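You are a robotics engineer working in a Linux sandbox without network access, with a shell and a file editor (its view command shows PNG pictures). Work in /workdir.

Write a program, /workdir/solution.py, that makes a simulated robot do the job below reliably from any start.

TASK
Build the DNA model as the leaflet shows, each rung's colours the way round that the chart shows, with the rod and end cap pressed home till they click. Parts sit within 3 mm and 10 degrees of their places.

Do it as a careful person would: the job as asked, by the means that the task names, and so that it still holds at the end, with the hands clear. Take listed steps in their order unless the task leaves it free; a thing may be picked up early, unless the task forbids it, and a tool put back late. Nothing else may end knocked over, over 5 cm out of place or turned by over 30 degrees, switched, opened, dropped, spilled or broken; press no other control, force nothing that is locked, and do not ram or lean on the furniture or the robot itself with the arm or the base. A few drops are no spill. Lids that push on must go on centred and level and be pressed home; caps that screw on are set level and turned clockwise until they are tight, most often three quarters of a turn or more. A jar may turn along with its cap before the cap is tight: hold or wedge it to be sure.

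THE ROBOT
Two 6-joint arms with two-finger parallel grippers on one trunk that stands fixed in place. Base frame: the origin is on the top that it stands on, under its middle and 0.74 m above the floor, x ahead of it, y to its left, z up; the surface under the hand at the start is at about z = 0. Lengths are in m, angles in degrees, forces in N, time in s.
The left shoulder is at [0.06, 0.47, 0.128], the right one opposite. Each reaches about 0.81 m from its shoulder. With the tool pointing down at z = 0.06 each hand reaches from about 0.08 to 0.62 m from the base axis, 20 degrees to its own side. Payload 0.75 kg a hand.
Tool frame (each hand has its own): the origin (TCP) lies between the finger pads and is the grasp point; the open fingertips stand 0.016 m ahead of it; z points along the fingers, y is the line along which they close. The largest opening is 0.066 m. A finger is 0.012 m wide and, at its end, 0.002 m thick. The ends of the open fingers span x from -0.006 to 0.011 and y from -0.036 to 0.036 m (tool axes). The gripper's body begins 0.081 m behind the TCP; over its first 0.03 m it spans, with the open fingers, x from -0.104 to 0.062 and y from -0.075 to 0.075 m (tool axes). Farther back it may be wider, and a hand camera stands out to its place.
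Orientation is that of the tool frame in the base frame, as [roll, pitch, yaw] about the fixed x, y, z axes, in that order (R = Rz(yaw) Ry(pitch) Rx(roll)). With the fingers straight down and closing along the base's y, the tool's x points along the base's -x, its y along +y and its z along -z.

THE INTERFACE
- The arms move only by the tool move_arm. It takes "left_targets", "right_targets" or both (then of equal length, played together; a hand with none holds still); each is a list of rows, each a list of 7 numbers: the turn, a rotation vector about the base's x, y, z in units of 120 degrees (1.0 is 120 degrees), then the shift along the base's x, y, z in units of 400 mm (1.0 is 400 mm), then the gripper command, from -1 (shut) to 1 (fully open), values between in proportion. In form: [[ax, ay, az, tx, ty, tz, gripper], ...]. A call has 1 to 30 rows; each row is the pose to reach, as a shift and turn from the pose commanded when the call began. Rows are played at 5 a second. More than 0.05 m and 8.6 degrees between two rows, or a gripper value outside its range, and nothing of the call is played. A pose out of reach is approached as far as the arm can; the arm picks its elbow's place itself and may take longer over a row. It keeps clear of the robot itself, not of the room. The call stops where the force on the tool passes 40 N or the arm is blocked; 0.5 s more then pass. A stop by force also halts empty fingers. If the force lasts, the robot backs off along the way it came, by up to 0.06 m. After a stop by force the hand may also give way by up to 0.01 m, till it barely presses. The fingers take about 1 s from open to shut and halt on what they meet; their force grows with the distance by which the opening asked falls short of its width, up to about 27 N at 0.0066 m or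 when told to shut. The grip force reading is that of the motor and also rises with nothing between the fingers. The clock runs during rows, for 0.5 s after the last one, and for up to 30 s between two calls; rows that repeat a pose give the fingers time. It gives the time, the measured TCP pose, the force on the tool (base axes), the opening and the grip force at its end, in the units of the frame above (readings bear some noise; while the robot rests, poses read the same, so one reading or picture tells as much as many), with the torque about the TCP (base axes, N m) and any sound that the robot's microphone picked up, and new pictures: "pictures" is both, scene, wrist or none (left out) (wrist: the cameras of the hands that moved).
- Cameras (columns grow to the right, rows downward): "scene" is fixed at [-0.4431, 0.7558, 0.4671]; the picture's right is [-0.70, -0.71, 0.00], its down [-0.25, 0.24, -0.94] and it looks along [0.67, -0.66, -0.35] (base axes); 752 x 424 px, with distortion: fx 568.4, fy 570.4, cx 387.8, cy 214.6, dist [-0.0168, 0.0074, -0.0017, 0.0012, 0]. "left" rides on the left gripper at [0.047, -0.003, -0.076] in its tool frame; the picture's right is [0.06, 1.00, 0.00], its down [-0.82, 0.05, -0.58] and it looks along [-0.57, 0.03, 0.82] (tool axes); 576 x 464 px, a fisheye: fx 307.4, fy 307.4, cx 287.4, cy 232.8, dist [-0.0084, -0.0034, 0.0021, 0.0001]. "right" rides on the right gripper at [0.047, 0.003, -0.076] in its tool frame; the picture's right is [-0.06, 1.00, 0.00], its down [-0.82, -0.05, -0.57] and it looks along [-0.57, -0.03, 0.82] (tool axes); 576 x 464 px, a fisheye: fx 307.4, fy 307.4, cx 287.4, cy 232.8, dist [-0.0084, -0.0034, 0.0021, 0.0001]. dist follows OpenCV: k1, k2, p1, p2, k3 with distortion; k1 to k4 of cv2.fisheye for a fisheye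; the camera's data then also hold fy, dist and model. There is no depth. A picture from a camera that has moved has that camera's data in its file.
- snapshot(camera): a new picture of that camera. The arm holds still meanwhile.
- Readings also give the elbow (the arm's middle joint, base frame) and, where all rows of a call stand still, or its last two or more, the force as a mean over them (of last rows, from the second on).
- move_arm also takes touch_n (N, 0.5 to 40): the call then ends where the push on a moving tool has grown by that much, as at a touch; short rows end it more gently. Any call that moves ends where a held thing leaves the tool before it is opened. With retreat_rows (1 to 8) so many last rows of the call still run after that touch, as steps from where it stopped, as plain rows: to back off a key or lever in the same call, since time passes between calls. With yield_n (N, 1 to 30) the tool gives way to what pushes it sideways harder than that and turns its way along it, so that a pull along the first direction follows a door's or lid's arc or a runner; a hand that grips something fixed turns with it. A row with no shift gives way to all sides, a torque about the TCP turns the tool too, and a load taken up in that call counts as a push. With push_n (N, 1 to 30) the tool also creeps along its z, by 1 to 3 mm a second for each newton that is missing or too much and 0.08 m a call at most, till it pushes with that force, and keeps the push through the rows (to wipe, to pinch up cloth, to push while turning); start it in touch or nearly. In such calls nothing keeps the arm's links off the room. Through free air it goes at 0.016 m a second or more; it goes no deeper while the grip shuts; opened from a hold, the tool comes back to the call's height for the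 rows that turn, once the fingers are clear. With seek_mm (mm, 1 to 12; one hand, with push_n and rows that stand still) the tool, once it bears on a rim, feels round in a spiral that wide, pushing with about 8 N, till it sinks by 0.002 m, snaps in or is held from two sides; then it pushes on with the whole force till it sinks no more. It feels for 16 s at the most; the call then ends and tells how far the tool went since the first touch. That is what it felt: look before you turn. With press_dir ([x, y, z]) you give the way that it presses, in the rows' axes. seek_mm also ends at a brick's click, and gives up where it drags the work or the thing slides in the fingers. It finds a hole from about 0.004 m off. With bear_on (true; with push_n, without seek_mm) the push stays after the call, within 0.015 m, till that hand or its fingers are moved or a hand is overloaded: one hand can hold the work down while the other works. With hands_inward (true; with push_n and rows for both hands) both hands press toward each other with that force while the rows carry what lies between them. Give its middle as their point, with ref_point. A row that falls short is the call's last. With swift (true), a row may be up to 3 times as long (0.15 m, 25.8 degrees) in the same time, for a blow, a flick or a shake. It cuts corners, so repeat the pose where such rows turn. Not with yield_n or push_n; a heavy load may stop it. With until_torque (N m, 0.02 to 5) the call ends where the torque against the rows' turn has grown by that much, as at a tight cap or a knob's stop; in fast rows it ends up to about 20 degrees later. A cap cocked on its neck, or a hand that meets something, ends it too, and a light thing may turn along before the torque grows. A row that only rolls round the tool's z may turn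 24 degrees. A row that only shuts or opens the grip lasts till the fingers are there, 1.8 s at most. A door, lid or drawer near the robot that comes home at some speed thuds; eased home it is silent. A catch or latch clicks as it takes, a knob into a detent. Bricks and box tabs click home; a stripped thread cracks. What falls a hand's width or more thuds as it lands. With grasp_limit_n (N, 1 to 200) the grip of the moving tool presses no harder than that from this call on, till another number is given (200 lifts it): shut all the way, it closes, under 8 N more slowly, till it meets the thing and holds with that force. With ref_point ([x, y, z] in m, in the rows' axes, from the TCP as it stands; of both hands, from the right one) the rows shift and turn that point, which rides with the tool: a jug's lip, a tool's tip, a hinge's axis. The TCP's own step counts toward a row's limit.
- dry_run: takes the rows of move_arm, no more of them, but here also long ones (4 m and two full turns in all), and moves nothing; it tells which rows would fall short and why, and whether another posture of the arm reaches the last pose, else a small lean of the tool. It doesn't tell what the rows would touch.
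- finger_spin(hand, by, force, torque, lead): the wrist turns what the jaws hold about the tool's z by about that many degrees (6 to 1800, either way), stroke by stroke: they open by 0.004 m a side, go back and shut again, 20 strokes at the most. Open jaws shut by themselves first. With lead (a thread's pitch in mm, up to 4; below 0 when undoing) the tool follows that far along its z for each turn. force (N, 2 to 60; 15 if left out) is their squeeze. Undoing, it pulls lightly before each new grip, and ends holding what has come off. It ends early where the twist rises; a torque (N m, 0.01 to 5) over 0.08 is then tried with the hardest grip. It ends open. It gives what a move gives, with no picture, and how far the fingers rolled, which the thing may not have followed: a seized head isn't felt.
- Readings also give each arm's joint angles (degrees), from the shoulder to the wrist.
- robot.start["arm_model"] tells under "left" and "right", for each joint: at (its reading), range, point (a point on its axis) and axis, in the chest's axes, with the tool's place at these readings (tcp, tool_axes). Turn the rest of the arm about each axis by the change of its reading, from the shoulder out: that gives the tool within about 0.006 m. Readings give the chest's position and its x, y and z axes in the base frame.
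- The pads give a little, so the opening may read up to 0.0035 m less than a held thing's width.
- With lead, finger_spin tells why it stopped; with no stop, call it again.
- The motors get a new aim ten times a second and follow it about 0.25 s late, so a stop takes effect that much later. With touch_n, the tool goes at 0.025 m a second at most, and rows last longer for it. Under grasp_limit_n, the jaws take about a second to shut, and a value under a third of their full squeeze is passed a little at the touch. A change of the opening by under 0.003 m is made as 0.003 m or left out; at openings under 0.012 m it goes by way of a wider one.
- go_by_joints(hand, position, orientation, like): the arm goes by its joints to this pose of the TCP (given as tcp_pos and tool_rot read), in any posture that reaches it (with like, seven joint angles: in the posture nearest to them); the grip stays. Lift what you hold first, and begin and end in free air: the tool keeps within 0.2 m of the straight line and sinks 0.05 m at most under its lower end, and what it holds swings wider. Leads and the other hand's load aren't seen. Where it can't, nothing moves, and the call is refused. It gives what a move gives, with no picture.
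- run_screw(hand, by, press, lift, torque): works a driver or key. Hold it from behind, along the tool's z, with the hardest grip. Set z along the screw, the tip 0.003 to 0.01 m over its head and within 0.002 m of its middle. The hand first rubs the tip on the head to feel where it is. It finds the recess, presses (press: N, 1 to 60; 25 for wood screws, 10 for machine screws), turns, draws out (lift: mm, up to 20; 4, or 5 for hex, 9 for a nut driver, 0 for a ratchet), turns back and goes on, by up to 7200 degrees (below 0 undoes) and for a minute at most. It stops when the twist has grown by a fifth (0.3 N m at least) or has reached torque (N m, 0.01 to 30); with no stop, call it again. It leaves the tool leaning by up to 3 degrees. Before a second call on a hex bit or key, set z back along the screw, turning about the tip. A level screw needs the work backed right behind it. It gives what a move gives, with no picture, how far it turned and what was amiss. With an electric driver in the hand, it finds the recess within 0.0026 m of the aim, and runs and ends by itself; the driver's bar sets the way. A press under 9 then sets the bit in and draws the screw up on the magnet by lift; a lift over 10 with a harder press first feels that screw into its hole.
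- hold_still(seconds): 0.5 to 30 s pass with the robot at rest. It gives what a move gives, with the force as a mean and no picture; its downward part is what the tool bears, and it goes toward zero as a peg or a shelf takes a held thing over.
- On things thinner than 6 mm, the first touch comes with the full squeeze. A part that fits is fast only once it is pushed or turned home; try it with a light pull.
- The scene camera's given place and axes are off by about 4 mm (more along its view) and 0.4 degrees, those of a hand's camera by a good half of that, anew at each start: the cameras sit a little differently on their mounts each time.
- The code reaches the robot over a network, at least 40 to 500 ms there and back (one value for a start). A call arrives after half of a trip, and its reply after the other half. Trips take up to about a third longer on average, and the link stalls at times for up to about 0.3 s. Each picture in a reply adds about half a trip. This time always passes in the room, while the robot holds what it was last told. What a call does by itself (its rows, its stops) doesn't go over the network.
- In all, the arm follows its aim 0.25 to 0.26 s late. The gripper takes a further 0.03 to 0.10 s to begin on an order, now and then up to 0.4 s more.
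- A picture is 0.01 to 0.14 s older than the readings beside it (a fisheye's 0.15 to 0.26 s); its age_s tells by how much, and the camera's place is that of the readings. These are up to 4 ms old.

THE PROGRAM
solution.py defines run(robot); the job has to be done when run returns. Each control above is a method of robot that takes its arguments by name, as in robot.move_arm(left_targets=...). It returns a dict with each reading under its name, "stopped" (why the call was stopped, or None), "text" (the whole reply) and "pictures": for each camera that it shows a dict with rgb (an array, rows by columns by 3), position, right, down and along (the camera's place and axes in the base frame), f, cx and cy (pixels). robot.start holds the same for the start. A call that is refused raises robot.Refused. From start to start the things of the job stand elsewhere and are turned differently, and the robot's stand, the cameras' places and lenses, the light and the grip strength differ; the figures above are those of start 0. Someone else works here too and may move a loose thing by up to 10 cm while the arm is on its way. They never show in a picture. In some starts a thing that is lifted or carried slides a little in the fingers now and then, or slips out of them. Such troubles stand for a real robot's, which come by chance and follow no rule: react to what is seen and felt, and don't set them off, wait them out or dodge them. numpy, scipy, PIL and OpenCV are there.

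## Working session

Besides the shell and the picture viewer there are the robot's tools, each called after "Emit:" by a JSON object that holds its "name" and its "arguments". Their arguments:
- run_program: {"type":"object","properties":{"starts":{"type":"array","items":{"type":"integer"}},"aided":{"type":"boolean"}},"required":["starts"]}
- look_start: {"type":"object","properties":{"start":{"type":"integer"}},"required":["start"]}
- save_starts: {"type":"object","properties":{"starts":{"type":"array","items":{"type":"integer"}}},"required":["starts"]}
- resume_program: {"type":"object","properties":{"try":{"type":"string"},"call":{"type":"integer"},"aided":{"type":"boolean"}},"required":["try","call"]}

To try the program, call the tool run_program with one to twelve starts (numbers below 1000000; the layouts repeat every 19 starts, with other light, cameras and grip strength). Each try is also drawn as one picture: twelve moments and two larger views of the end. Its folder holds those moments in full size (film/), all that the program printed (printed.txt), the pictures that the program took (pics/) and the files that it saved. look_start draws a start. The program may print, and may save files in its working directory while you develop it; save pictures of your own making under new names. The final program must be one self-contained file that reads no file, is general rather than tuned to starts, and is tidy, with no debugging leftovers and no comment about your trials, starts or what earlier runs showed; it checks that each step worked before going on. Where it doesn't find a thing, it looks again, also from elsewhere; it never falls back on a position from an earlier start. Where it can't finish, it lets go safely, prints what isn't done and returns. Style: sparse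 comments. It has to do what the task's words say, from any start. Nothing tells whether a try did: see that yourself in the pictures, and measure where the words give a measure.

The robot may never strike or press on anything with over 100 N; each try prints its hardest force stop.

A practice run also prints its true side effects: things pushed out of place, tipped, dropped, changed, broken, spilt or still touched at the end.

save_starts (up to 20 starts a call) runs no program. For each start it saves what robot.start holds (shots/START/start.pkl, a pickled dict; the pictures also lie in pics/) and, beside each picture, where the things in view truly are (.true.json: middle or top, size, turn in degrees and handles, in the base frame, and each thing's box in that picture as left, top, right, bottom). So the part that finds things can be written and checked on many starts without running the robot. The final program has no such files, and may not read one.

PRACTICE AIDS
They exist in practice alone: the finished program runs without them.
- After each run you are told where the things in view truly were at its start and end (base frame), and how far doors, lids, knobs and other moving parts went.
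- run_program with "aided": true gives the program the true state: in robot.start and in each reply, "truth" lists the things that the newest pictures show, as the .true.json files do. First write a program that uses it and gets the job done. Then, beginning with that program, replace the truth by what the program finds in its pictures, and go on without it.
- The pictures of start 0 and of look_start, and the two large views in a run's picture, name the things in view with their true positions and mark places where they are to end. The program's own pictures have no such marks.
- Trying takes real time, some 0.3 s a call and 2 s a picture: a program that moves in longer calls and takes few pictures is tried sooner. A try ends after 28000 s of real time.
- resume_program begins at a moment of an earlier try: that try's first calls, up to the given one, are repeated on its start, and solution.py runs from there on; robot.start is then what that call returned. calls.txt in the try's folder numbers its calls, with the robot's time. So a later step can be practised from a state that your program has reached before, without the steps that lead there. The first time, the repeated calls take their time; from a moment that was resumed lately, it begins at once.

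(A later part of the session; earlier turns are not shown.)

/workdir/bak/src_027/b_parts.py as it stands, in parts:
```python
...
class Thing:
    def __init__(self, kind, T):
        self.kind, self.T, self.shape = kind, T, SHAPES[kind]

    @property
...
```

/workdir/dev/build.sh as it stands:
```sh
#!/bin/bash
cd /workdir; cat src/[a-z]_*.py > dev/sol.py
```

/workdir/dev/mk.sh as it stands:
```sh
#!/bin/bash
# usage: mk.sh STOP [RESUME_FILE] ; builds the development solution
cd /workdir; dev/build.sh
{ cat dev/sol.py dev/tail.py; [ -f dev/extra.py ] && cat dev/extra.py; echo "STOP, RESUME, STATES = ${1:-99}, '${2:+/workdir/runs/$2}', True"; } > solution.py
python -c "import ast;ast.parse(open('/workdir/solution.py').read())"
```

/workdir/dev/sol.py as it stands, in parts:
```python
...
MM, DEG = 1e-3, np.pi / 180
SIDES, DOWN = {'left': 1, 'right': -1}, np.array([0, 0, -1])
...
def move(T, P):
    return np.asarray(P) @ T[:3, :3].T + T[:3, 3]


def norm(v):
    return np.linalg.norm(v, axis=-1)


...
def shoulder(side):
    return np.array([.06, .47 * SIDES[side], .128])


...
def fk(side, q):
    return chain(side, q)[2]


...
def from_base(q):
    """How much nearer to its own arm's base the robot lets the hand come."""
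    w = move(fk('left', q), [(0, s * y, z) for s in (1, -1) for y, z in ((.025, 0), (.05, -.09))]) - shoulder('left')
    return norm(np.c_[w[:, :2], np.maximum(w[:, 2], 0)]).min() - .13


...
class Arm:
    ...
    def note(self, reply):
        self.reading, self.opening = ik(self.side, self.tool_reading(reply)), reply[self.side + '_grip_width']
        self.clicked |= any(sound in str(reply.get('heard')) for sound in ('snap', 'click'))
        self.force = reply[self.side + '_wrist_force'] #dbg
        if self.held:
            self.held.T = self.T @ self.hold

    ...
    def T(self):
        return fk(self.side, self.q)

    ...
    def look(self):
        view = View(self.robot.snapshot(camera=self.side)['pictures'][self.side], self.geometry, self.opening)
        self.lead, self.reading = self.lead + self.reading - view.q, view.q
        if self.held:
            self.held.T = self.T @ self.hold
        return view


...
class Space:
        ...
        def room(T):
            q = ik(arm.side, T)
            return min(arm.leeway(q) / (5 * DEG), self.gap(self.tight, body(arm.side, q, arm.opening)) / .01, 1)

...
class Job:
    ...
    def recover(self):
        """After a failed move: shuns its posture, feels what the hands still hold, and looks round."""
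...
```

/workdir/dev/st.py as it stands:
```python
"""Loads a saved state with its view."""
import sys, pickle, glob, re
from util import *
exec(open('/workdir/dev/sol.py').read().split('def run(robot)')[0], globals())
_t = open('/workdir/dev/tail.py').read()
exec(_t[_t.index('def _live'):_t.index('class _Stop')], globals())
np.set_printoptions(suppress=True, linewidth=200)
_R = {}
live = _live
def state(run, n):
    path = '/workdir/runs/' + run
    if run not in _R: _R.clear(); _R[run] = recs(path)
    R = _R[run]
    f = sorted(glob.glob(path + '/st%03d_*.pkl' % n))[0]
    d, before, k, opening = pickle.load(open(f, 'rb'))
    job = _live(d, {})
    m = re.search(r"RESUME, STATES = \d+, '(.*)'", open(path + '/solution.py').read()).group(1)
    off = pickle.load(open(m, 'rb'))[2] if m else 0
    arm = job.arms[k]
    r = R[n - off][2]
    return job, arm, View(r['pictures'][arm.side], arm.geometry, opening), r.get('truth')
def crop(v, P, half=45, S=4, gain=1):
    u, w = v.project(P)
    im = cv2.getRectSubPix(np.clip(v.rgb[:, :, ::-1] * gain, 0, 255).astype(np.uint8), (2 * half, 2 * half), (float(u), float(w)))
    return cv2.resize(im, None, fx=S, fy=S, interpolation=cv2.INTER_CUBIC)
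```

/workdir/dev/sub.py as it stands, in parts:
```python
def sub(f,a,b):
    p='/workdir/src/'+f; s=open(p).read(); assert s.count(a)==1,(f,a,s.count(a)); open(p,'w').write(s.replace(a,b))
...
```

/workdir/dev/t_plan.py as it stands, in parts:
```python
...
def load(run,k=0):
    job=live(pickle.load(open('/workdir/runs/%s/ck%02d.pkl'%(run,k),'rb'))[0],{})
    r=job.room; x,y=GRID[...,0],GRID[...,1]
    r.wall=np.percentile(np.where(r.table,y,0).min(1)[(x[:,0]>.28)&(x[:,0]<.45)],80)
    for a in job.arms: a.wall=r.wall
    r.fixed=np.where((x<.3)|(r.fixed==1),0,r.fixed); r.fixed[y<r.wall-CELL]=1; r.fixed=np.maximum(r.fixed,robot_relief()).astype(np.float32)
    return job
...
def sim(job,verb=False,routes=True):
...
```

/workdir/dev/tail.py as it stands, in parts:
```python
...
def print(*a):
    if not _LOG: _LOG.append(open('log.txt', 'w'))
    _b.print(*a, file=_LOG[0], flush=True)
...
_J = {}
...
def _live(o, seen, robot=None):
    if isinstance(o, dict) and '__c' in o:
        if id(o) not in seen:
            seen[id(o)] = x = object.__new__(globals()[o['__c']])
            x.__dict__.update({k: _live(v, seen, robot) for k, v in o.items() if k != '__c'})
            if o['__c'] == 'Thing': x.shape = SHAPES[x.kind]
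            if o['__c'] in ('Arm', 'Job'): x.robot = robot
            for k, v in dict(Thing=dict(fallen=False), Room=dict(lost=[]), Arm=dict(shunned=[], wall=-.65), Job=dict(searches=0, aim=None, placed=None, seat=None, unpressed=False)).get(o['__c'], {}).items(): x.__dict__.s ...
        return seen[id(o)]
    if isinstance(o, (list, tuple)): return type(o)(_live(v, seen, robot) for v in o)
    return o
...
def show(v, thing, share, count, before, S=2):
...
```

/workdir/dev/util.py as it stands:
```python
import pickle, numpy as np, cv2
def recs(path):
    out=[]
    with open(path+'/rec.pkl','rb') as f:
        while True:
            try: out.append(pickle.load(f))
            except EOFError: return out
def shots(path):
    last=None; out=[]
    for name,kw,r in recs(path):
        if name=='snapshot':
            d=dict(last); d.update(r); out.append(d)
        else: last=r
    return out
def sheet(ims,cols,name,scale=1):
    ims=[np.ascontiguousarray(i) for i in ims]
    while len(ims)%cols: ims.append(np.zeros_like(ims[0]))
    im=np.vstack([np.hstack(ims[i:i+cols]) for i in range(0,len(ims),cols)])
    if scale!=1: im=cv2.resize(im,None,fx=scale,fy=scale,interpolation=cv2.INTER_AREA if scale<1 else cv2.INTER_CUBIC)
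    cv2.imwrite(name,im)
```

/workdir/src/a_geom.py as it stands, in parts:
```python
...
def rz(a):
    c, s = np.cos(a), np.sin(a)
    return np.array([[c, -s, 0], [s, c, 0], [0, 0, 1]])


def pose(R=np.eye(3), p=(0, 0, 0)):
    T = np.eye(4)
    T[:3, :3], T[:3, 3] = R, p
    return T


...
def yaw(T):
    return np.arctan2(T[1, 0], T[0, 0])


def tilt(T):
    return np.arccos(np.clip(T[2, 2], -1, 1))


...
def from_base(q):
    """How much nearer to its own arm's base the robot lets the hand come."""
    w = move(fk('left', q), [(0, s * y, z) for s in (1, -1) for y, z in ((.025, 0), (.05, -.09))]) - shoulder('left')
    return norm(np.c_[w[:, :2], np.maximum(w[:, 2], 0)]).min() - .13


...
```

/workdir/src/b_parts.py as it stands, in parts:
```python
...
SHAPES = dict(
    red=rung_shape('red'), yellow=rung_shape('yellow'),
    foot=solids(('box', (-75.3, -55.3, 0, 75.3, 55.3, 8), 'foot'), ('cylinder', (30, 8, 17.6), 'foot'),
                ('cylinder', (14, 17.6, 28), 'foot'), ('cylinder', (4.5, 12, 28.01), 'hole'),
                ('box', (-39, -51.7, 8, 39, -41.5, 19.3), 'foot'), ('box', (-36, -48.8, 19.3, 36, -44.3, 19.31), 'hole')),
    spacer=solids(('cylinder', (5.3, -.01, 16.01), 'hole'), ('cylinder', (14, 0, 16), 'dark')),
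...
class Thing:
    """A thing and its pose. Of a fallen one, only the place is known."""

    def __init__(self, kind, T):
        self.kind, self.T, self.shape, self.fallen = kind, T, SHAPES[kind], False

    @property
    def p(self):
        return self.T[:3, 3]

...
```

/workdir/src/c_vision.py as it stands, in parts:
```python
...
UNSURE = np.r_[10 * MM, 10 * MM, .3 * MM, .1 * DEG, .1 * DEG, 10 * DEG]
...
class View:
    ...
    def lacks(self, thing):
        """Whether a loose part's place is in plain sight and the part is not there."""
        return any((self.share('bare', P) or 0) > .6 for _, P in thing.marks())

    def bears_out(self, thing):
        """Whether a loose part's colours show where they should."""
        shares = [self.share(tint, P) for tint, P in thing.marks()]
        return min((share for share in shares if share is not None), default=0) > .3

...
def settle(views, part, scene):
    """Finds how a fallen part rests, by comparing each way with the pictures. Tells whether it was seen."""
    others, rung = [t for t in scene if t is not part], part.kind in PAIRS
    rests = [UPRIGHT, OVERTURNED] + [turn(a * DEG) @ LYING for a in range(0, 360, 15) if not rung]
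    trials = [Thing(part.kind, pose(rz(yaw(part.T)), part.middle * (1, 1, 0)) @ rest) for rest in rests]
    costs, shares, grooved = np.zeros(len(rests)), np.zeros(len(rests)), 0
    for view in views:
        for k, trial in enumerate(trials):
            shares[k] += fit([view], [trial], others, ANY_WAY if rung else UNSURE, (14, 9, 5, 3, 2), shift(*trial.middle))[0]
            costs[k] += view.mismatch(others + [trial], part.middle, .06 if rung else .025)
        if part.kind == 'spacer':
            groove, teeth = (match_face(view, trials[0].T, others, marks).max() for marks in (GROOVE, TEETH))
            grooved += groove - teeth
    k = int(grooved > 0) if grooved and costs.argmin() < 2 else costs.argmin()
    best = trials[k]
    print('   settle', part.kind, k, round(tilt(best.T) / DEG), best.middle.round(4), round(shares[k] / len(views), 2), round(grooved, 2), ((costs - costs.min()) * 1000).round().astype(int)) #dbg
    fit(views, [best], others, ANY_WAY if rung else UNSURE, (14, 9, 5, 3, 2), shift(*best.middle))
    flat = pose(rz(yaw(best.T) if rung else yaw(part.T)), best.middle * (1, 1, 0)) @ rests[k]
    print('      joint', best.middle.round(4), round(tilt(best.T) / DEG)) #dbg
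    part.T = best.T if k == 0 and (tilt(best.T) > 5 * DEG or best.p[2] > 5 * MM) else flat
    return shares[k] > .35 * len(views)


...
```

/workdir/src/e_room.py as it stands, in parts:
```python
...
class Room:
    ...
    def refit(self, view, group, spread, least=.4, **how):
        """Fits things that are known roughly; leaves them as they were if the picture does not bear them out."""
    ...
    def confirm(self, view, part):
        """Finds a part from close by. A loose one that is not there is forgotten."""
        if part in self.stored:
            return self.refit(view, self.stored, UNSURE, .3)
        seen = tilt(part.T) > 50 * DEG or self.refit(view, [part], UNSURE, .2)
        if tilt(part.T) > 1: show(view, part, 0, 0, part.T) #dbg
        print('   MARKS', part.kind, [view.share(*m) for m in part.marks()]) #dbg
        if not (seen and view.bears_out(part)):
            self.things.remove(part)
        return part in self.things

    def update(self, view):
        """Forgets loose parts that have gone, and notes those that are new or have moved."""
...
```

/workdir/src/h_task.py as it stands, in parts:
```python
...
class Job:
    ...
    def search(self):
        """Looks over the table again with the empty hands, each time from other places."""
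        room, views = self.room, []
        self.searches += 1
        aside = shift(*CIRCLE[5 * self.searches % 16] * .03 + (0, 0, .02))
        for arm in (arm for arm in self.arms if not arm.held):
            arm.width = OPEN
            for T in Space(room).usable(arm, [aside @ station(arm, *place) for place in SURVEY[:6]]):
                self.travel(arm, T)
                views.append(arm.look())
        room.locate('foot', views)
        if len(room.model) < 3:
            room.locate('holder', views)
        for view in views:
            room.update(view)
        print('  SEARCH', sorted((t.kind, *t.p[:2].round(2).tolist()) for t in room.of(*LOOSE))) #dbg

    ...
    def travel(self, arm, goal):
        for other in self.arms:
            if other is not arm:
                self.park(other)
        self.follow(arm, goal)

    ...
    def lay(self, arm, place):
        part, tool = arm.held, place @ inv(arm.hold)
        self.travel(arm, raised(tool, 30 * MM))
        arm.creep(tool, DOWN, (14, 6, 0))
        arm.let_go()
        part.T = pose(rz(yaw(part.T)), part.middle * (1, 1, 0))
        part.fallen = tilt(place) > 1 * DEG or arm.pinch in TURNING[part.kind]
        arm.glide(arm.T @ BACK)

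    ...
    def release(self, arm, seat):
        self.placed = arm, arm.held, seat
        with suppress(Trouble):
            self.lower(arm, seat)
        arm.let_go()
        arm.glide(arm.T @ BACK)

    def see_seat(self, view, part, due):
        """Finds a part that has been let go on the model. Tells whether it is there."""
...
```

Emit:
{"name": "run_program", "arguments": {"starts": [1,6,8], "aided": true}}

```text
start 1: the program ran to its end; ended at 781 s after 376 calls; force stops 0; side effects: none; picture: runs/031_start1/film.png
truly, at the start (base frame, m): model foot middle [0.267, -0.002, 0.017], turned -83.0 degrees; black spacer middle [0.403, 0.501, 0.01], turned -86.0 degrees; red and green rung middle [0.24, -0.223, 0.012], turned -169.0 degrees; red and green rung middle [0.138, 0.358, 0.012], turned 5.0 degrees; yellow and blue rung middle [0.281, 0.235, 0.012], turned -6.0 degrees; yellow and blue rung middle [0.424, 0.078, 0.012], turned -80.0 degrees; yellow and blue rung middle [0.383, -0.313, 0.012], turned 1.0 degrees; red and green rung middle [0.273, 0.13, 0.012], turned -4.0 degrees; yellow and blue rung middle [0.385, -0.06, 0.012], turned 89.0 degrees; red and green rung middle [0.297, 0.343, 0.012], turned 21.0 degrees; red and green rung middle [0.423, 0.234, 0.012], turned -18.0 degrees; yellow and blue rung middle [0.276, -0.141, 0.012], turned 171.0 degrees; yellow and blue rung middle [0.433, -0.191, 0.012], turned -10.0 degrees; red and green rung middle [0.177, -0.377, 0.012], turned 81.0 degrees; name plate middle [0.378, -0.4, 0.043], turned -1.0 degrees; centre rod middle [0.451, -0.401, 0.13], turned -91.0 degrees
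truly, at the end (base frame, m): model foot middle [0.267, -0.002, 0.017], turned -83.0 degrees; black spacer middle [0.396, 0.327, 0.013], turned -25.0 degrees; red and green rung middle [0.24, -0.223, 0.012], turned -169.0 degrees; red and green rung middle [0.138, 0.358, 0.012], turned 5.0 degrees; yellow and blue rung middle [0.281, 0.235, 0.012], turned -6.0 degrees; yellow and blue rung middle [0.424, 0.078, 0.012], turned -80.0 degrees; yellow and blue rung middle [0.383, -0.313, 0.012], turned 1.0 degrees; red and green rung middle [0.273, 0.13, 0.012], turned -4.0 degrees; yellow and blue rung middle [0.385, -0.06, 0.012], turned 89.0 degrees; red and green rung middle [0.297, 0.343, 0.012], turned 21.0 degrees; red and green rung middle [0.423, 0.234, 0.012], turned -18.0 degrees; yellow and blue rung middle [0.276, -0.141, 0.012], turned 171.0 degrees; yellow and blue rung middle [0.433, -0.191, 0.012], turned -10.0 degrees; red and green rung middle [0.177, -0.377, 0.012], turned 81.0 degrees; name plate middle [0.378, -0.4, 0.043], turned -1.0 degrees; centre rod middle [0.451, -0.401, 0.13], turned -91.0 degrees
0 steps;

start 6: the program ran to its end; ended at 707 s after 329 calls; force stops 0; side effects: none; picture: runs/031_start6/film.png
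truly, at the start (base frame, m): model foot middle [0.244, -0.025, 0.017], turned -81.0 degrees; black spacer middle [0.406, 0.411, 0.01], turned -71.0 degrees; red and green rung middle [0.269, -0.253, 0.012], turned -178.0 degrees; red and green rung middle [0.222, 0.24, 0.012], turned 30.0 degrees; yellow and blue rung middle [0.138, 0.347, 0.012], turned 170.0 degrees; yellow and blue rung middle [0.42, -0.033, 0.012], turned -144.0 degrees; yellow and blue rung middle [0.265, -0.546, 0.012], turned 178.0 degrees; red and green rung middle [0.219, 0.138, 0.012], turned 7.0 degrees; yellow and blue rung middle [0.402, -0.146, 0.012], turned 158.0 degrees; red and green rung middle [0.422, 0.091, 0.012], turned 169.0 degrees; red and green rung middle [0.381, 0.254, 0.012], turned -114.0 degrees; yellow and blue rung middle [0.237, -0.163, 0.012], turned 167.0 degrees; yellow and blue rung middle [0.435, -0.276, 0.012], turned -32.0 degrees; red and green rung middle [0.171, -0.352, 0.012], turned 132.0 degrees; name plate middle [0.355, -0.381, 0.043], turned 1.0 degrees; centre rod middle [0.428, -0.38, 0.13], turned -89.0 degrees
truly, at the end (base frame, m): model foot middle [0.244, -0.025, 0.017], turned -81.0 degrees; black spacer middle [0.307, 0.32, 0.01], turned -99.0 degrees; red and green rung middle [0.269, -0.253, 0.012], turned -178.0 degrees; red and green rung middle [0.222, 0.24, 0.012], turned 30.0 degrees; yellow and blue rung middle [0.138, 0.347, 0.012], turned 170.0 degrees; yellow and blue rung middle [0.42, -0.033, 0.012], turned -144.0 degrees; yellow and blue rung middle [0.265, -0.546, 0.012], turned 178.0 degrees; red and green rung middle [0.219, 0.138, 0.012], turned 7.0 degrees; yellow and blue rung middle [0.402, -0.146, 0.012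], turned 158.0 degrees; red and green rung middle [0.422, 0.091, 0.012], turned 169.0 degrees; red and green rung middle [0.381, 0.254, 0.012], turned -114.0 degrees; yellow and blue rung middle [0.237, -0.163, 0.012], turned 167.0 degrees; yellow and blue rung middle [0.435, -0.276, 0.012], turned -32.0 degrees; red and green rung middle [0.171, -0.352, 0.012], turned 132.0 degrees; name plate middle [0.355, -0.381, 0.043], turned 1.0 degrees; centre rod middle [0.428, -0.38, 0.13], turned -89.0 degrees
0 steps;

start 8: the program ran to its end; ended at 424 s after 215 calls; force stops 0; side effects: none; picture: runs/031_start8/film.png
truly, at the start (base frame, m): model foot middle [0.333, -0.13, 0.017], turned -92.0 degrees; black spacer middle [0.338, 0.345, 0.01], turned 111.0 degrees; red and green rung middle [0.109, -0.185, 0.012], turned 97.0 degrees; red and green rung middle [0.428, 0.333, 0.012], turned -75.0 degrees; yellow and blue rung middle [0.22, 0.196, 0.012], turned 0.0 degrees; yellow and blue rung middle [0.406, 0.058, 0.012], turned -150.0 degrees; yellow and blue rung middle [0.404, -0.499, 0.012], turned 127.0 degrees; red and green rung middle [0.269, 0.098, 0.012], turned -9.0 degrees; yellow and blue rung middle [0.474, -0.135, 0.012], turned -107.0 degrees; red and green rung middle [0.117, 0.285, 0.012], turned 17.0 degrees; red and green rung middle [0.358, 0.205, 0.012], turned 20.0 degrees; yellow and blue rung middle [0.178, -0.051, 0.012], turned -90.0 degrees; yellow and blue rung middle [0.454, -0.254, 0.012], turned -2.0 degrees; red and green rung middle [0.245, -0.343, 0.012], turned -108.0 degrees; name plate middle [0.389, -0.387, 0.043], turned 1.0 degrees; centre rod middle [0.462, -0.385, 0.13], turned -89.0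 degrees
truly, at the end (base frame, m): model foot middle [0.333, -0.13, 0.017], turned -92.0 degrees; black spacer middle [0.37, 0.295, 0.01], turned 129.0 degrees; red and green rung middle [0.109, -0.185, 0.012], turned 97.0 degrees; red and green rung middle [0.458, 0.376, 0.012], turned -71.0 degrees; yellow and blue rung middle [0.22, 0.196, 0.012], turned 0.0 degrees; yellow and blue rung middle [0.406, 0.058, 0.012], turned -150.0 degrees; yellow and blue rung middle [0.404, -0.499, 0.012], turned 127.0 degrees; red and green rung middle [0.269, 0.098, 0.012], turned -9.0 degrees; yellow and blue rung middle [0.474, -0.135, 0.012], turned -107.0 degrees; red and green rung middle [0.117, 0.285, 0.012], turned 17.0 degrees; red and green rung middle [0.358, 0.205, 0.012], turned 20.0 degrees; yellow and blue rung middle [0.178, -0.051, 0.012], turned -90.0 degrees; yellow and blue rung middle [0.454, -0.254, 0.012], turned -2.0 degrees; red and green rung middle [0.245, -0.343, 0.012], turned -108.0 degrees; name plate middle [0.389, -0.387, 0.043], turned 1.0 degrees; centre rod middle [0.462, -0.385, 0.13], turned -89.0 degrees
0 steps;
```

```bash
cd /workdir/runs; for r in 031_*; do echo == $r; grep -v "glide\|locate\|ways\|fit \|SEARCH" $r/log.txt | cut -c1-190 | head -70; done
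```

```text
== 031_start1
wall -0.6000000000000001
calibration 108 0.22798678107340145
UPSET cap left (0, 51, (0, 0, 13)) 12 [0.432 0.28  0.013]
   MARKS cap [np.float64(1.0)]
   opening 0.0224 [-0.7 -0.3  1.   0.2  0.1 -0.3]
UPSET cap left (0, 321, (0, 0, 8)) 3 [0.436 0.288 0.022]
   opening 0.0224 [ 0.5  0.   0.  -0.1  0.3 -0.1]
UPSET spacer left (180, 141, (0, 0, 13)) 10 [0.441 0.409 0.013]
   MARKS spacer [np.float64(1.0)]
   opening 0.0264 [ 0.7 -0.5  0.9 -0.  -0.  -0. ]
CK 99
   new spacer [0.436 0.412 0.   ] True
   new cap [0.436 0.284 0.   ] True
TRUTH [('black spacer', [0.423, 0.417, 0.013], 90)]
   settle spacer 23 90 [0.4352 0.4113 0.0129] 0.55 -0.24 [ 92 147 119 100  91  83  91  79  88  59   2   0  46  84 117  99  91  82  89  77  84  59   1   0  46  84]
      joint [0.4357 0.4114 0.0137] 90
   moved yellow [ 0.291  0.233 -0.   ] False
   moved yellow [0.43  0.067 0.   ] False
   moved cap [0.434 0.288 0.   ] True
   settle cap 1 180 [0.4338 0.2867 0.0127] 0.79 0 [25  0 42 50 80 92 75 47 33 44 66 87 73 47 35 44 67 82 78 51 41 53 78 98 80 53]
      joint [0.4355 0.285  0.0133] 180
TURN cap left (0, 321, (0, 0, 8)) 180 90 [0.465 0.312 0.013]
   MARKS cap [np.float64(1.0)]
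   opening 0.0224 [ 1.1 -1.3  2.8 -0.1 -0.5  0. ]
   moved red [ 0.307  0.341 -0.   ] False
   moved yellow [ 0.43   0.071 -0.   ] False
   settle cap 14 90 [0.4682 0.3191 0.0126] 0.62 0 [24 48 13 29 50 70 64 54 52 41 57 62 45 20  0 14 38 57 55 47 37 32 44 47 41 27]
      joint [0.4689 0.3185 0.0126] 90
TURN cap left (180, 141, (0, 0, 13)) 90 0 [0.468 0.32  0.   ]
   MARKS cap [np.float64(1.0)]
   opening 0.0222 [-1.2  1.7  2.9 -0.1  0.3 -0.1]
   moved red [ 0.307  0.341 -0.   ] False
   moved yellow [ 0.43   0.071 -0.   ] False
   settle cap 0 0 [0.4702 0.3224 0.0087] 0.99 0 [ 0 26 25 57 67 66 44 15 16 48 59 60 44 14 15 46 58 59 45 19 25 60 72 66 54 23]
      joint [0.471  0.3208 0.0097] 0
FINAL cap []
TURN spacer left (180, 180, (0, 0, 9)) 90 90 [0.431 0.423 0.013]
   MARKS spacer [np.float64(1.0)]
   opening 0.0257 [ 0.7  0.4  1.1  0.3  0.1 -0.2]
   settle spacer 10 90 [0.4361 0.4153 0.0128] 0.76 0.0 [133 153 119 100  95  77  80  82  88  57   0  12  63 117 119  99  95  76  92  82  95  56   0  13  61 117]
      joint [0.4361 0.4153 0.013 ] 90
TURN spacer left (180, 141, (0, 0, 13)) 90 0 [0.468 0.384 0.   ]
   MARKS spacer [np.float64(0.875)]
   opening 0.0262 [ 0.9  1.6 -1.  -0.  -0.  -0.4]
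   settle spacer 1 180 [0.4694 0.3802 0.0123] 0.69 0.92 [  0  13 118 111 104 126 143 109  95 104 107 113 117 123 119 110 103 121 142 110  93 104 107 113 116 125]
      joint [0.4692 0.3807 0.0125] 180
TURN spacer left (0, 321, (0, 0, 8)) 180 90 [0.411 0.421 0.013]
   MARKS spacer [np.float64(0.0625)]
TROUBLE it is not where it was
   new spacer [0.47  0.379 0.   ] True
   moved yellow [ 0.429  0.074 -0.   ] False
   moved yellow [ 0.43   0.069 -0.   ] False
   settle spacer 1 180 [0.4691 0.38   0.0123] 0.71 0.71 [  0  14 135 127  92 116 106 124 120 120 139 119 104 111 135 127  92 114 106 124 119 120 130 119 104 113]
      joint [0.469  0.3802 0.0121] 180
TURN spacer left (0, 321, (0, 0, 8)) 180 90 [0.411 0.421 0.013]
   MARKS spacer [np.float64(0.375)]
   opening 0.0262 [-0.3 -1.2 -0.3  0.2  0.2 -0.1]
   moved spacer [0.403 0.408 0.   ] True
   moved spacer [0.402 0.414 0.   ] True
   settle spacer 16 90 [0.402  0.412  0.0131] 0.56 0.08 [159 110  73  38   0  16  77 107 108  99 101 103 116 121  72  40   0  16  75  98 112  99 101 104 119 122]
      joint [0.4028 0.4126 0.0139] 90
TURN spacer left (180, 141, (0, 0, 13)) 90 0 [0.372 0.416 0.   ]
   MARKS spacer [np.float64(0.8125)]
   opening 0.0255 [ 0.2 -0.6 -0.8  0.  -0.3 -0.2]
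   moved red [0.433 0.223 0.   ] False
   moved spacer [0.375 0.412 0.   ] True
time: 684.2
left_tcp_pos: [0.3212, 0.4379, 0.0619]
left_tool_rot: [174.3, -36.8, 17.3]
left_wrist_force: [4.0, -0.1, -0.3]
== 031_start6
wall -0.644
calibration 109 0.2408554308068829
   moved red [ 0.38   0.255 -0.   ] False
UPSET cap left (0, 51, (0, 0, 13)) 10 [0.075 0.255 0.013]
   MARKS cap [np.float64(1.0)]
   opening 0.023 [-0.3 -1.   1.8 -0.1 -0.  -0. ]
UPSET spacer left (0, 51, (0, 0, 13)) 11 [0.337 0.375 0.013]
   MARKS spacer [np.float64(0.75)]
   opening 0.0267 [0.1 0.7 1.5 0.1 0.2 0.2]
UPSET spacer left (180, 231, (0, 0, 8)) 10 [0.34  0.352 0.022]
   opening 0.0254 [ 0.   1.1  1.2 -0.1 -0.3 -0.2]
CK 98
   new spacer [0.335 0.351 0.   ] True
   new cap [0.084 0.256 0.   ] True
TRUTH [('black spacer', [0.336, 0.351, 0.01], 162)]
   settle spacer 1 180 [0.3349 0.349  0.0127] 0.36 0.42 [  0  22  90  79  78  89  85  83  98  85  62  70  79  72  89 102  78  81  85  78  93  83  62  83  80  72]
      joint [0.3351 0.3512 0.0116] 180
   settle cap 2 90 [0.082  0.2544 0.0126] 0.66 0 [ 7 40  0  9 45 73 68 43 28 29 57 78 66 36 10 13 48 73 71 47 34 28 56 74 71 34]
      joint [0.0828 0.2554 0.0123] 90
TURN cap left (0, 51, (0, 0, 13)) 90 0 [0.084 0.224 0.   ]
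   MARKS cap [np.float64(1.0)]
   opening 0.0227 [ 0.4 -0.4  1.6  0.1 -0.4 -0. ]
   settle cap 0 0 [0.0847 0.2242 0.0089] 1.0 0 [ 0 25 51 68 61 51 21 19 49 64 65 51 29 24 42 57 58 47 21 17 42 59 57 47 30 30]
      joint [0.0857 0.2252 0.0095] 0
FINAL cap []
TURN spacer left (0, 321, (0, 0, 8)) 180 90 [0.337 0.344 0.013]
   MARKS spacer [np.float64(1.0)]
   opening 0.0289 [ 0.4  0.5 -0.1 -0.3 -0.   0.3]
   moved spacer [0.344 0.357 0.   ] True
   moved spacer [0.349 0.359 0.   ] True
   settle spacer 13 90 [0.3455 0.357  0.0128] 0.66 -0.3 [ 65 101  44  71  74  82  78  79  91  98 104  64  22   0  45  73  81  75  79  78  92  96 103  61  22   0]
      joint [0.3453 0.3565 0.0131] 90
TURN spacer left (0, 51, (0, 0, 13)) 90 0 [0.34  0.384 0.   ]
   MARKS spacer [np.float64(0.625)]
   opening 0.0259 [-0.7  0.7  1.6 -0.1 -0.2  0.2]
   settle spacer 1 180 [0.34   0.3835 0.0119] 0.68 1.23 [  0  18 130 163 150 143 163 152 176 155 161 146 177 146 130 162 151 143 147 154 177 156 160 143 177 145]
      joint [0.3391 0.3831 0.0108] 180
TURN spacer left (0, 321, (0, 0, 8)) 180 90 [0.316 0.355 0.013]
   MARKS spacer [np.float64(1.0)]
   opening 0.0265 [-1.  -0.4  2.   0.2 -0.1 -0.1]
   moved spacer [0.303 0.347 0.   ] True
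   moved spacer [0.31  0.347 0.   ] True
   settle spacer 23 90 [0.3063 0.3471 0.013 ] 0.66 -0.05 [104 114 118 128 141 130 117  85  88  75  41   0  34  78 116 128 140 128 106  85  88  75  38   0  34  78]
      joint [0.3056 0.347  0.0133] 90
TURN spacer left (0, 321, (0, 0, 8)) 90 90 [0.316 0.355 0.013]
   MARKS spacer [np.float64(1.0)]
   opening 0.0251 [ 0.7  0.4  1.7 -0.2  0.2  0.1]
   new spacer [0.259 0.273 0.   ] True
   settle spacer 17 90 [0.3097 0.3519 0.0129] 0.74 0.14 [170 117  90  66  30   0  50  94 116 130 151 125  99  98  95  67  30   0  51  94 117 130 142 123  99  98]
      joint [0.3094 0.3517 0.0136] 90
TURN spacer left (180, 141, (0, 0, 13)) 90 0 [0.308 0.32  0.   ]
   MARKS spacer [np.float64(0.75)]
   opening 0.0259 [ 0.5  0.  -0.6  0.3 -0.2  0.2]
   settle spacer 1 180 [0.3083 0.3193 0.0118] 0.71 1.26 [  0  17 127 118 139 133 119 147 127 123 128 140 131 130 127 120 140 130 119 142 131 123 128 140 131 133]
      joint [0.3078 0.3199 0.0112] 180
   settle spacer 14 90 [0.2526 0.2694 0.013 ] 0.16 0.44 [ 82 182   0  69  78 121  57 137  87 153 185 183 123 159   0  90 137 127 141 156 132 161 182 195 177  30]
      joint [0.2509 0.266  0.0131] 90
TURN spacer left (180, 231, (0, 0, 8)) 180 90 [0.313 0.328 0.013]
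   MARKS spacer [np.float64(0.875)]
   opening 0.0265 [-1.1 -0.3  0.8 -0.1  0.3  0.3]
   moved spacer [0.312 0.317 0.   ] True
   moved spacer [0.309 0.312 0.   ] True
   settle spacer 18 90 [0.3107 0.3175 0.0129] 0.76 0.19 [ 87 116 129 104  89  47   0  38  69  83 116  84 101 120 129 106  89  48   0  38  68  83 116  86 101 120]
      joint [0.3102 0.3171 0.0135] 90
TURN spacer left (0, 51, (0, 0, 13)) 90 0 [0.308 0.32  0.   ]
   MARKS spacer [np.float64(0.75)]
   opening 0.0251 [-0.1 -0.5  1.2 -0.1 -0.1 -0.5]
FINAL spacer [('black spacer', [0.309, 0.314, 0.013], 90)]
END foot [0.244, -0.025] -81 | 
== 031_start8
wall -0.652
calibration 102 0.25186824179091916
UPSET cap left (0, 51, (0, 0, 13)) 11 [0.305 0.375 0.013]
   MARKS cap [np.float64(1.0)]
   opening 0.0232 [-0.7 -0.6  1.3  0.2  0.3  0. ]
UPSET spacer left (180, 141, (0, 0, 13)) 11 [0.331 0.286 0.013]
   MARKS spacer [np.float64(1.0)]
   opening 0.0252 [-0.7 -0.1 -0.3 -0.1 -0.1 -0.1]
UPSET spacer left (0, 321, (0, 0, 8)) 10 [0.34  0.256 0.022]
   opening 0.0252 [ 1.1  1.7  0.5 -0.2  0.1  0. ]
CK 97
   new spacer [0.342 0.256 0.   ] True
   new cap [0.311 0.382 0.   ] True
TRUTH [('black spacer', [0.34, 0.264, 0.01], 162)]
   settle spacer 1 180 [0.3422 0.2551 0.0128] 0.42 0.43 [  0  17 129 123 118 107  97  94  98  98  72  88 107 121 129 124 118 107  97  94 112  98  75  88 108 121]
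      joint [0.3423 0.2573 0.012 ] 180
   settle cap 7 90 [0.3119 0.3804 0.0126] 0.67 0 [26 51 55 78 84 45 18  0 21 51 78 64 56 39 39 59 63 47 27 14 36 60 82 87 53 43]
      joint [0.311  0.381  0.0124] 90
TURN cap left (180, 141, (0, 0, 13)) 90 0 [0.308 0.384 0.   ]
   MARKS cap [np.float64(1.0)]
   opening 0.0226 [ 0.  -0.1  1.   0.   0.2 -0.1]
   settle cap 0 0 [0.3076 0.3849 0.0089] 0.98 0 [ 0 23 17 50 59 60 46 21 20 46 56 57 43 23 26 54 66 62 52 29 27 53 63 68 40 16]
      joint [0.3068 0.3853 0.0091] 0
FINAL cap []
TURN spacer left (0, 321, (0, 0, 8)) 180 90 [0.374 0.279 0.013]
   MARKS spacer [np.float64(1.0)]
   opening 0.0252 [ 1.9 -1.8  1.3  0.1  0.2  0.2]
   moved spacer [0.372 0.282 0.   ] True
   moved spacer [0.376 0.278 0.   ] True
   settle spacer 14 90 [0.3736 0.2839 0.013 ] 0.73 0.11 [142 185   0  41 105 140 149 170 168 157 144 105  83  39   0  41 106 141 149 171 168 153 142 124  84  39]
      joint [0.3746 0.283  0.014 ] 90
TURN spacer left (0, 51, (0, 0, 13)) 90 0 [0.372 0.288 0.   ]
   MARKS spacer [np.float64(0.75)]
   opening 0.0258 [ 0.4  1.6  1.3 -0.2 -0.1 -0.1]
   settle spacer 0 0 [0.3709 0.2888 0.0092] 0.91 -0.78 [  0  36 191 176 207 253 163 192 183 177 145 135 133 179 195 175 212 253 163 192 183 176 137 135 133 188]
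      joint [0.3715 0.288  0.0099] 0
FINAL spacer [('black spacer', [0.37, 0.295, 0.01], 0)]
END foot [0.333, -0.13] -92 | 
```

```bash
cd /workdir/runs; grep -n -A60 "^time: 684" 031_start1/log.txt | grep -v "glide\|locate\|ways\|fit \|SEARCH\|right_" | cut -c1-200; grep -n -B8 "^time: 684" 031_start1/log.txt | cut -c1-200
```

```text
228:time: 684.2
229-left_tcp_pos: [0.3212, 0.4379, 0.0619]
230-left_tool_rot: [174.3, -36.8, 17.3]
231-left_wrist_force: [4.0, -0.1, -0.3]
232-left_moment: [-0.03, 0.14, 0.1]
233-left_grip_width: 0.066
234-left_gripper_force: 0.1
235-left_joint angles: [18.9, -24.4, 0.0, 157.5, -52.1, 20.2, -100.3]
236-left_elbow: [-0.006, 0.4929, 0.426]
237-left hand out of reach, approached as far as the arm can: row 6 (row 6: the arm would meet the robot's body; short by 0.003 m and 5.0 degrees)
246-left joints allow a turn about the tool's z of: [0.0, -270.0]
247-chest position: [-0.0, 0.0, 0.128]
248-chest axes: [[1.0, 0.0, 0.0], [0.0, 1.0, 0.0], [0.0, 0.0, 1.0]]
249-TROUBLE a pose is out of reach
254-   moved red [0.431 0.23  0.   ] False
255-   moved yellow [ 0.43   0.075 -0.   ] False
259-   moved spacer [0.372 0.416 0.   ] True
262-   settle spacer 1 180 [0.3721 0.4145 0.0123] 0.7 0.79 [  0  15 137 128 134 142 123 111 120 153 130 100 117 120 136 131 134 144 123 115 120 152 130 100 121 119]
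263-      joint [0.3722 0.4153 0.0122] 180
264-TURN spacer left (0, 321, (0, 0, 8)) 180 90 [0.4   0.312 0.013]
267-   MARKS spacer [np.float64(1.0)]
272-   opening 0.0257 [-0.5 -1.   1.9  0.3 -0.2 -0.1]
279-FINAL spacer [('black spacer', [0.362, 0.417, 0.01], 180)]
280-END foot [0.267, -0.002] -83 | 
220-   glide left 6 [ 0.1  0.2 -4.6] 0.66 [-1.8  2.3 11.6] [ 0.03  0.63  0.28  0.01 -0.1   0.17]
221-   glide left 60 [0.7 0.2 5.7] 0.67 [-0.3 -0.4 -3.3] [ 0.27 -0.65 -0.33  0.08  0.1  -0.2 ]
222-   glide left 20 [-0.1 -1.  -0.3] 0.28 [ 0.1 -0.3 -3.7] [ 0.16 -0.62 -0.3   0.09  0.09 -0.2 ]
223-   322 fit spacer share 0.00 0 [0. 0. 0. 0. 0. 0.]
224-   moved red [0.433 0.223 0.   ] False
225-   moved spacer [0.375 0.412 0.   ] True
226-   324 fit spacer share 0.00 0 [0. 0. 0. 0. 0. 0.]
227-   326 fit spacer share 0.00 0 [0. 0. 0. 0. 0. 0.]
228:time: 684.2
```

```bash
cd /workdir/dev; cat > q.py <<'E'
from st import *
import builtins,os
P_=builtins.print
def d(q,pts):
    w=move(fk('left',q),pts)-shoulder('left')
    return norm(np.c_[w[:,:2],np.maximum(w[:,2],0)]).round(3)
pts=[(-.1,0,-.09),(-.1,0,-.14),(0,0,-.2),(0,.075,-.1),(0,-.075,-.1)]
q=np.array([18.9,-24.4,157.5,-52.1,20.2,-100.3])*DEG; P_(d(q,pts),from_base(q))
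rows=[]
for path in sorted(glob.glob('/workdir/runs/02[67]_*')+glob.glob('/workdir/runs/031_*')):
    for name,kw,r in recs(path):
        for s in SIDES:
            if s+'_joint angles' in r and s+'_targets' in kw:
                q=np.delete(r[s+'_joint angles'],2)*DEG; rows.append(np.r_[d(q,pts),from_base(q),q/DEG,any('out of reach' in k for k in r)])
rows=np.array(rows); np.save('/tmp/rows.npy',rows)
P_(rows[np.argsort(rows[:,0])[:14]].round(3)); P_(rows[np.argsort(-rows[:,8])[:14]].round(3)); P_(rows[rows[:,-1]>0].round(3))
E
timeout 570 python q.py; head -30 probe3.py
```

```text
[0.145 0.121 0.176 0.186 0.247] 0.06534608595177058
[[   0.115    0.133    0.241    0.195    0.24     0.064   14.3    -18.9    144.3      4.1     55.    -165.7      0.   ]
 [   0.115    0.133    0.241    0.195    0.24     0.064   14.3    -19.     144.3      4.1     55.    -165.7      0.   ]
 [   0.116    0.135    0.243    0.195    0.24     0.064   14.7    -19.3    143.9      3.9     56.1   -165.3      0.   ]
 [   0.116    0.133    0.229    0.168    0.238    0.041    9.8    -21.5    146.8     -2.9     55.1   -146.9      0.   ]
 [   0.116    0.134    0.23     0.169    0.238    0.042    9.8    -21.6    146.7     -2.9     55.1   -147.1      0.   ]
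 [   0.117    0.139    0.247    0.196    0.242    0.065   14.3    -20.1    143.2      3.8     57.4   -165.1      0.   ]
 [   0.118    0.139    0.236    0.171    0.24     0.043    9.3    -22.6    145.5     -2.5     57.8   -147.4      0.   ]
 [   0.118    0.137    0.234    0.171    0.24     0.044    9.5    -22.1    145.8     -3.      56.8   -147.2      0.   ]
 [   0.119    0.143    0.251    0.198    0.243    0.065   14.3    -21.2    142.3      4.1     59.5   -165.8      0.   ]
 [   0.119    0.142    0.239    0.172    0.24     0.044    9.7    -24.     144.9     -2.8     59.4   -147.2      0.   ]
 [   0.128    0.16     0.256    0.18     0.245    0.046    9.9    -27.4    141.3     -2.7     66.9   -147.5      0.   ]
 [   0.13     0.161    0.267    0.205    0.249    0.065   14.3    -24.2    139.       4.      65.9   -165.3      0.   ]
 [   0.139    0.173    0.278    0.211    0.255    0.065   14.8    -25.6    136.6      3.7     69.7   -165.       0.   ]
 [   0.141    0.175    0.271    0.192    0.255    0.051    9.7    -28.1    138.1     -2.8     70.5   -147.1      0.   ]]
[[   0.253    0.252    0.171    0.162    0.178    0.027   -0.9    -37.8    158.4      1.9     42.5     -8.7      0.   ]
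 [   0.253    0.252    0.172    0.162    0.178    0.027   -0.9    -37.8    158.3      1.5     42.6     -8.4      0.   ]
 [   0.145    0.121    0.176    0.186    0.247    0.065   18.9    -24.4    157.5    -52.1     20.2   -100.3      1.   ]
 [   0.255    0.255    0.176    0.163    0.181    0.028   -1.8    -38.3    157.4      2.1     44.2     -9.8      0.   ]
 [   0.253    0.254    0.177    0.163    0.178    0.027   -0.4    -39.5    157.3      1.2     45.5     -7.7      0.   ]
 [   0.258    0.257    0.178    0.164    0.185    0.029   79.7    -42.6    157.1      3.4     43.4    -12.6      0.   ]
 [   0.146    0.122    0.178    0.191    0.249    0.07    20.     -23.2    157.     -53.8     20.2   -100.2      0.   ]
 [   0.25     0.253    0.179    0.159    0.177    0.023   -1.2    -42.3    156.9      1.6     48.1     -9.4      0.   ]
 [   0.184    0.173    0.186    0.164    0.279    0.055   69.6     -6.2    155.4    -77.7     42.6    -44.6      0.   ]
 [   0.186    0.174    0.187    0.169    0.281    0.06    67.6     -4.6    155.2    -80.4     40.9    -43.1      0.   ]
 [   0.187    0.174    0.187    0.171    0.283    0.061   66.8     -3.6    155.2    -82.2     40.3    -41.6      0.   ]
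 [   0.187    0.175    0.187    0.172    0.283    0.063   66.3     -2.6    155.2    -83.7     39.9    -40.2      0.   ]
 [   0.188    0.176    0.188    0.173    0.284    0.063   66.1     -2.3    155.1    -84.      40.     -39.5      0.   ]
 [   0.185    0.18     0.192    0.155    0.279    0.047   78.1     -3.9    154.2    -69.4     42.3    -46.5      0.   ]]
[[   0.145    0.121    0.176    0.186    0.247    0.065   18.9    -24.4    157.5    -52.1     20.2   -100.3      1.   ]]

def run(robot):
    side = 'right'
    arm = Arm(robot, side)
    q0, T0 = arm.reading, fk(side, arm.reading)
    base = np.array([40, 20, 80, 10, 70, 0]) * DEG
    for j, end, others in ((5, 179, {}), (5, -179, {}), (4, 131, {}), (4, 2, {}), (2, 8, {1: 60, 4: 65}), (2, 8, {1: 45, 4: 85}), (1, 76, {2: 30}), (2, 179, {1: -10, 4: 30})):
        a = base.copy()
        for k, v in others.items(): a[k] = v * DEG
        a[j] = (end - np.sign(end * DEG - a[j]) * 18) * DEG
        b = a.copy(); b[j] = end * DEG
        qs = list(np.linspace(q0, a, 12)[1:]) + list(np.linspace(a, b, 19)[1:])
        rows = np.array([[*untwist(fk(side, q) @ inv(T0))[3:] / (120 * DEG), *(fk(side, q) - T0)[:3, 3] / .4, .5] for q in qs])
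        for u, v in zip(rows, rows[1:]):
            if u[:3] @ v[:3] < -.5: v[:3] *= 1 - 3 / norm(v[:3])
        t = robot.dry_run(right_targets=rows.tolist())['text']
        import re
        m = re.search(r'\(row (\d+): ([^;]*);[^;]*', t)
        print(j, end, (round(qs[int(m.group(1)) - 1][j] / DEG), m.group(0)) if m else t)
```

```bash
cd /workdir/dev; cat > q.py <<'E'
from sub import *
sub('a_geom.py','''    w = move(fk('left', q), [(0, s * y, z) for s in (1, -1) for y, z in ((.025, 0), (.05, -.09))]) - shoulder('left')
''','''    corners = [(0, .025, 0), (0, -.025, 0), (0, .05, -.09), (0, -.05, -.09), (-.09, 0, -.14)]
    w = move(fk('left', q), corners) - shoulder('left')
''')
sub('b_parts.py','''    """A thing and its pose. Of a fallen one, only the place is known."""''','''    """A thing and its pose. Of a fallen one only the place is known, and perhaps which way its top was laid."""''')
sub('b_parts.py','self.kind, self.T, self.shape, self.fallen = kind, T, SHAPES[kind], False','self.kind, self.T, self.shape = kind, T, SHAPES[kind]\n        self.fallen, self.laid = False, np.zeros(3)')
sub('c_vision.py','''    costs, shares, grooved = np.zeros(len(rests)), np.zeros(len(rests)), 0
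''','''    costs, shares, grooved = np.array([-.004 * trial.T[:3, 2] @ part.laid for trial in trials]), np.zeros(len(rests)), 0
''')
sub('h_task.py','''        part.T = pose(rz(yaw(part.T)), part.middle * (1, 1, 0))
''','''        part.T, part.laid = pose(rz(yaw(part.T)), part.middle * (1, 1, 0)), place[:3, 2]
''')
sub('h_task.py','''            self.travel(arm, T)
            views.append(arm.look())
            self.room.update(views[-1])
            show(views[-1], part, 0, 0, part.T) #dbg
''','''            with suppress(Trouble):
                self.travel(arm, T)
                views.append(arm.look())
                self.room.update(views[-1])
                show(views[-1], part, 0, 0, part.T) #dbg
''')
sub('e_room.py','''        seen = tilt(part.T) > 50 * DEG or self.refit(view, [part], UNSURE, .2)
''','''        seen = not view.lacks(part) if tilt(part.T) > 50 * DEG else self.refit(view, [part], UNSURE, .2) and view.bears_out(part)
''')
sub('e_room.py','if not (seen and view.bears_out(part)):','if not seen:')
sub('c_vision.py','round(shares[k] / len(views), 2)','round(shares[k] / max(len(views), 1), 2)')
E
python q.py; sed -i "s/Thing=dict(fallen=False), Room=dict(lost=\[\]), /Thing=dict(fallen=False, laid=np.zeros(3)), /" tail.py; ./build.sh; cd ../runs; A=$(ls -d 026_* 027_*); cd ../dev; (python - $A <<'E' > /tmp/p1.txt 2>&1 &
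from t_plan import *
for run in sys.argv[1::2]: builtins.print(run,sim(load(run)),flush=True)
E
); timeout 570 python - $A <<'E'
from t_plan import *
for run in sys.argv[2::2]: builtins.print(run,sim(load(run)),flush=True)
E
sleep 20; cat /tmp/p1.txt
```

```text
026_start21 foot [ 0.242 -0.006] -95 relays 2 worst 10.2s []
026_start25 foot [ 0.246 -0.025] -80 relays 5 worst 17.9s []
026_start30 foot [ 0.444 -0.056] -84 relays 10 worst 7.3s []
026_start32 foot [ 0.248 -0.017] 106 relays 2 worst 0.2s []
027_start22 foot [ 0.232 -0.011] -19 relays 4 worst 0.4s []
027_start27 foot [ 0.328 -0.137] -93 relays 10 worst 4.2s []
027_start29 foot [ 0.186 -0.088] -15 relays 4 worst 1.8s []
027_start34 foot [0.17  0.015] -110 relays 4 worst 8.6s []
027_start36 foot [ 0.191 -0.039] 72 relays 2 worst 0.3s []
026_start20 foot [ 0.272 -0.003] -83 relays 4 worst 17.4s []
026_start24 foot [0.136 0.048] -89 relays 5 worst 0.4s []
026_start26 foot [ 0.251 -0.06 ] -87 relays 4 worst 0.2s []
026_start31 foot [ 0.228 -0.041] 0 relays 4 worst 0.4s []
027_start19 foot [ 0.125 -0.014] 100 relays 6 worst 6.4s []
027_start23 foot [0.423 0.034] -100 relays 3 worst 0.6s []
027_start28 foot [ 0.28 -0.06] -177 relays 4 worst 0.2s []
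027_start33 foot [0.234 0.018] -90 relays 2 worst 0.4s []
027_start35 foot [0.201 0.038] -87 relays 4 worst 0.3s []
027_start37 foot [ 0.259 -0.024] 106 relays 3 worst 0.9s []
```

```bash
cd /workdir/dev; grep -n "STEP\|LOST\|TROUBLE" ../runs/022_start0/log.txt | tail -5; ls ../runs/022_start0/*.pkl | grep ck | tail -2; cat > extra.py <<'E'

_old = Job.build
def _build(self):
    robot = _J['robot']; robot.n = 451
    for arm in self.arms: arm.note(robot.start); arm.lead = np.zeros(6)
    self.room.wall = -.6
    self.recover(); _old(self)
Job.build = _build
E
./mk.sh 99 022_start0/ck11.pkl; rm extra.py
```

```text
1081:  TROUBLE red it is not in sight
1100:  TROUBLE red it is not in sight
1120:  TROUBLE red it is not in sight
1139:  TROUBLE red it is not in sight
1158:  TROUBLE red it is not in sight
../runs/022_start0/ck13.pkl
../runs/022_start0/ck14.pkl
```

Emit:
{"name": "resume_program", "arguments": {"try": "022_start0", "call": 451, "aided": true}}

```text
start 0: the program ran to its end; ended at 1294 s after 247 calls; force stops 0; side effects: none; picture: runs/032_start0/film.png
truly, at the start (base frame, m): model foot middle [0.131, -0.013, 0.017], turned 101.0 degrees; black spacer middle [0.362, 0.131, 0.01], turned -149.0 degrees; red and green rung middle [0.141, -0.232, 0.012], turned -167.0 degrees; red and green rung middle [0.349, 0.361, 0.012], turned -85.0 degrees; yellow and blue rung middle [0.152, 0.183, 0.012], turned 5.0 degrees; yellow and blue rung middle [0.317, 0.044, 0.012], turned -9.0 degrees; yellow and blue rung middle [0.34, -0.511, 0.012], turned -34.0 degrees; red and green rung middle [0.179, 0.115, 0.012], turned 3.0 degrees; yellow and blue rung middle [0.303, -0.082, 0.012], turned -58.0 degrees; red and green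 rung middle [0.202, 0.267, 0.012], turned -1.0 degrees; red and green rung middle [0.324, 0.19, 0.012], turned 0.0 degrees; yellow and blue rung middle [0.116, -0.151, 0.012], turned -2.0 degrees; yellow and blue rung middle [0.314, -0.206, 0.012], turned 166.0 degrees; red and green rung middle [0.029, -0.345, 0.012], turned 2.0 degrees; name plate middle [0.238, -0.363, 0.043], turned -13.0 degrees; centre rod middle [0.309, -0.38, 0.13], turned -103.0 degrees
truly, at the end (base frame, m): model foot middle [0.131, -0.013, 0.017], turned 101.0 degrees; black spacer middle [0.131, -0.013, 0.04], turned -115.0 degrees; red and green rung middle [0.131, -0.013, 0.073], turned -44.0 degrees; red and green rung middle [0.131, -0.013, 0.233], turned 137.0 degrees; yellow and blue rung middle [0.131, -0.013, 0.105], turned 28.0 degrees; yellow and blue rung middle [0.131, -0.013, 0.217], turned 101.0 degrees; yellow and blue rung middle [0.131, -0.013, 0.153], turned -44.0 degrees; red and green rung middle [0.131, -0.013, 0.057], turned 101.0 degrees; yellow and blue rung middle [0.131, -0.013, 0.121], turned 64.0 degrees; red and green rung middle [0.131, -0.013, 0.169], turned 173.0 degrees; red and green rung middle [0.131, -0.013, 0.137], turned -80.0 degrees; yellow and blue rung middle [0.131, -0.013, 0.089], turned 172.0 degrees; yellow and blue rung middle [0.131, -0.013, 0.201], turned -116.0 degrees; red and green rung middle [0.131, -0.013, 0.185], turned -151.0 degrees; name plate middle [0.176, -0.003, 0.028], turned -79.0 degrees; end cap middle [0.131, -0.013, 0.254], turned 177.0 degrees
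16 steps; ['604:red:it is not in sight']
```

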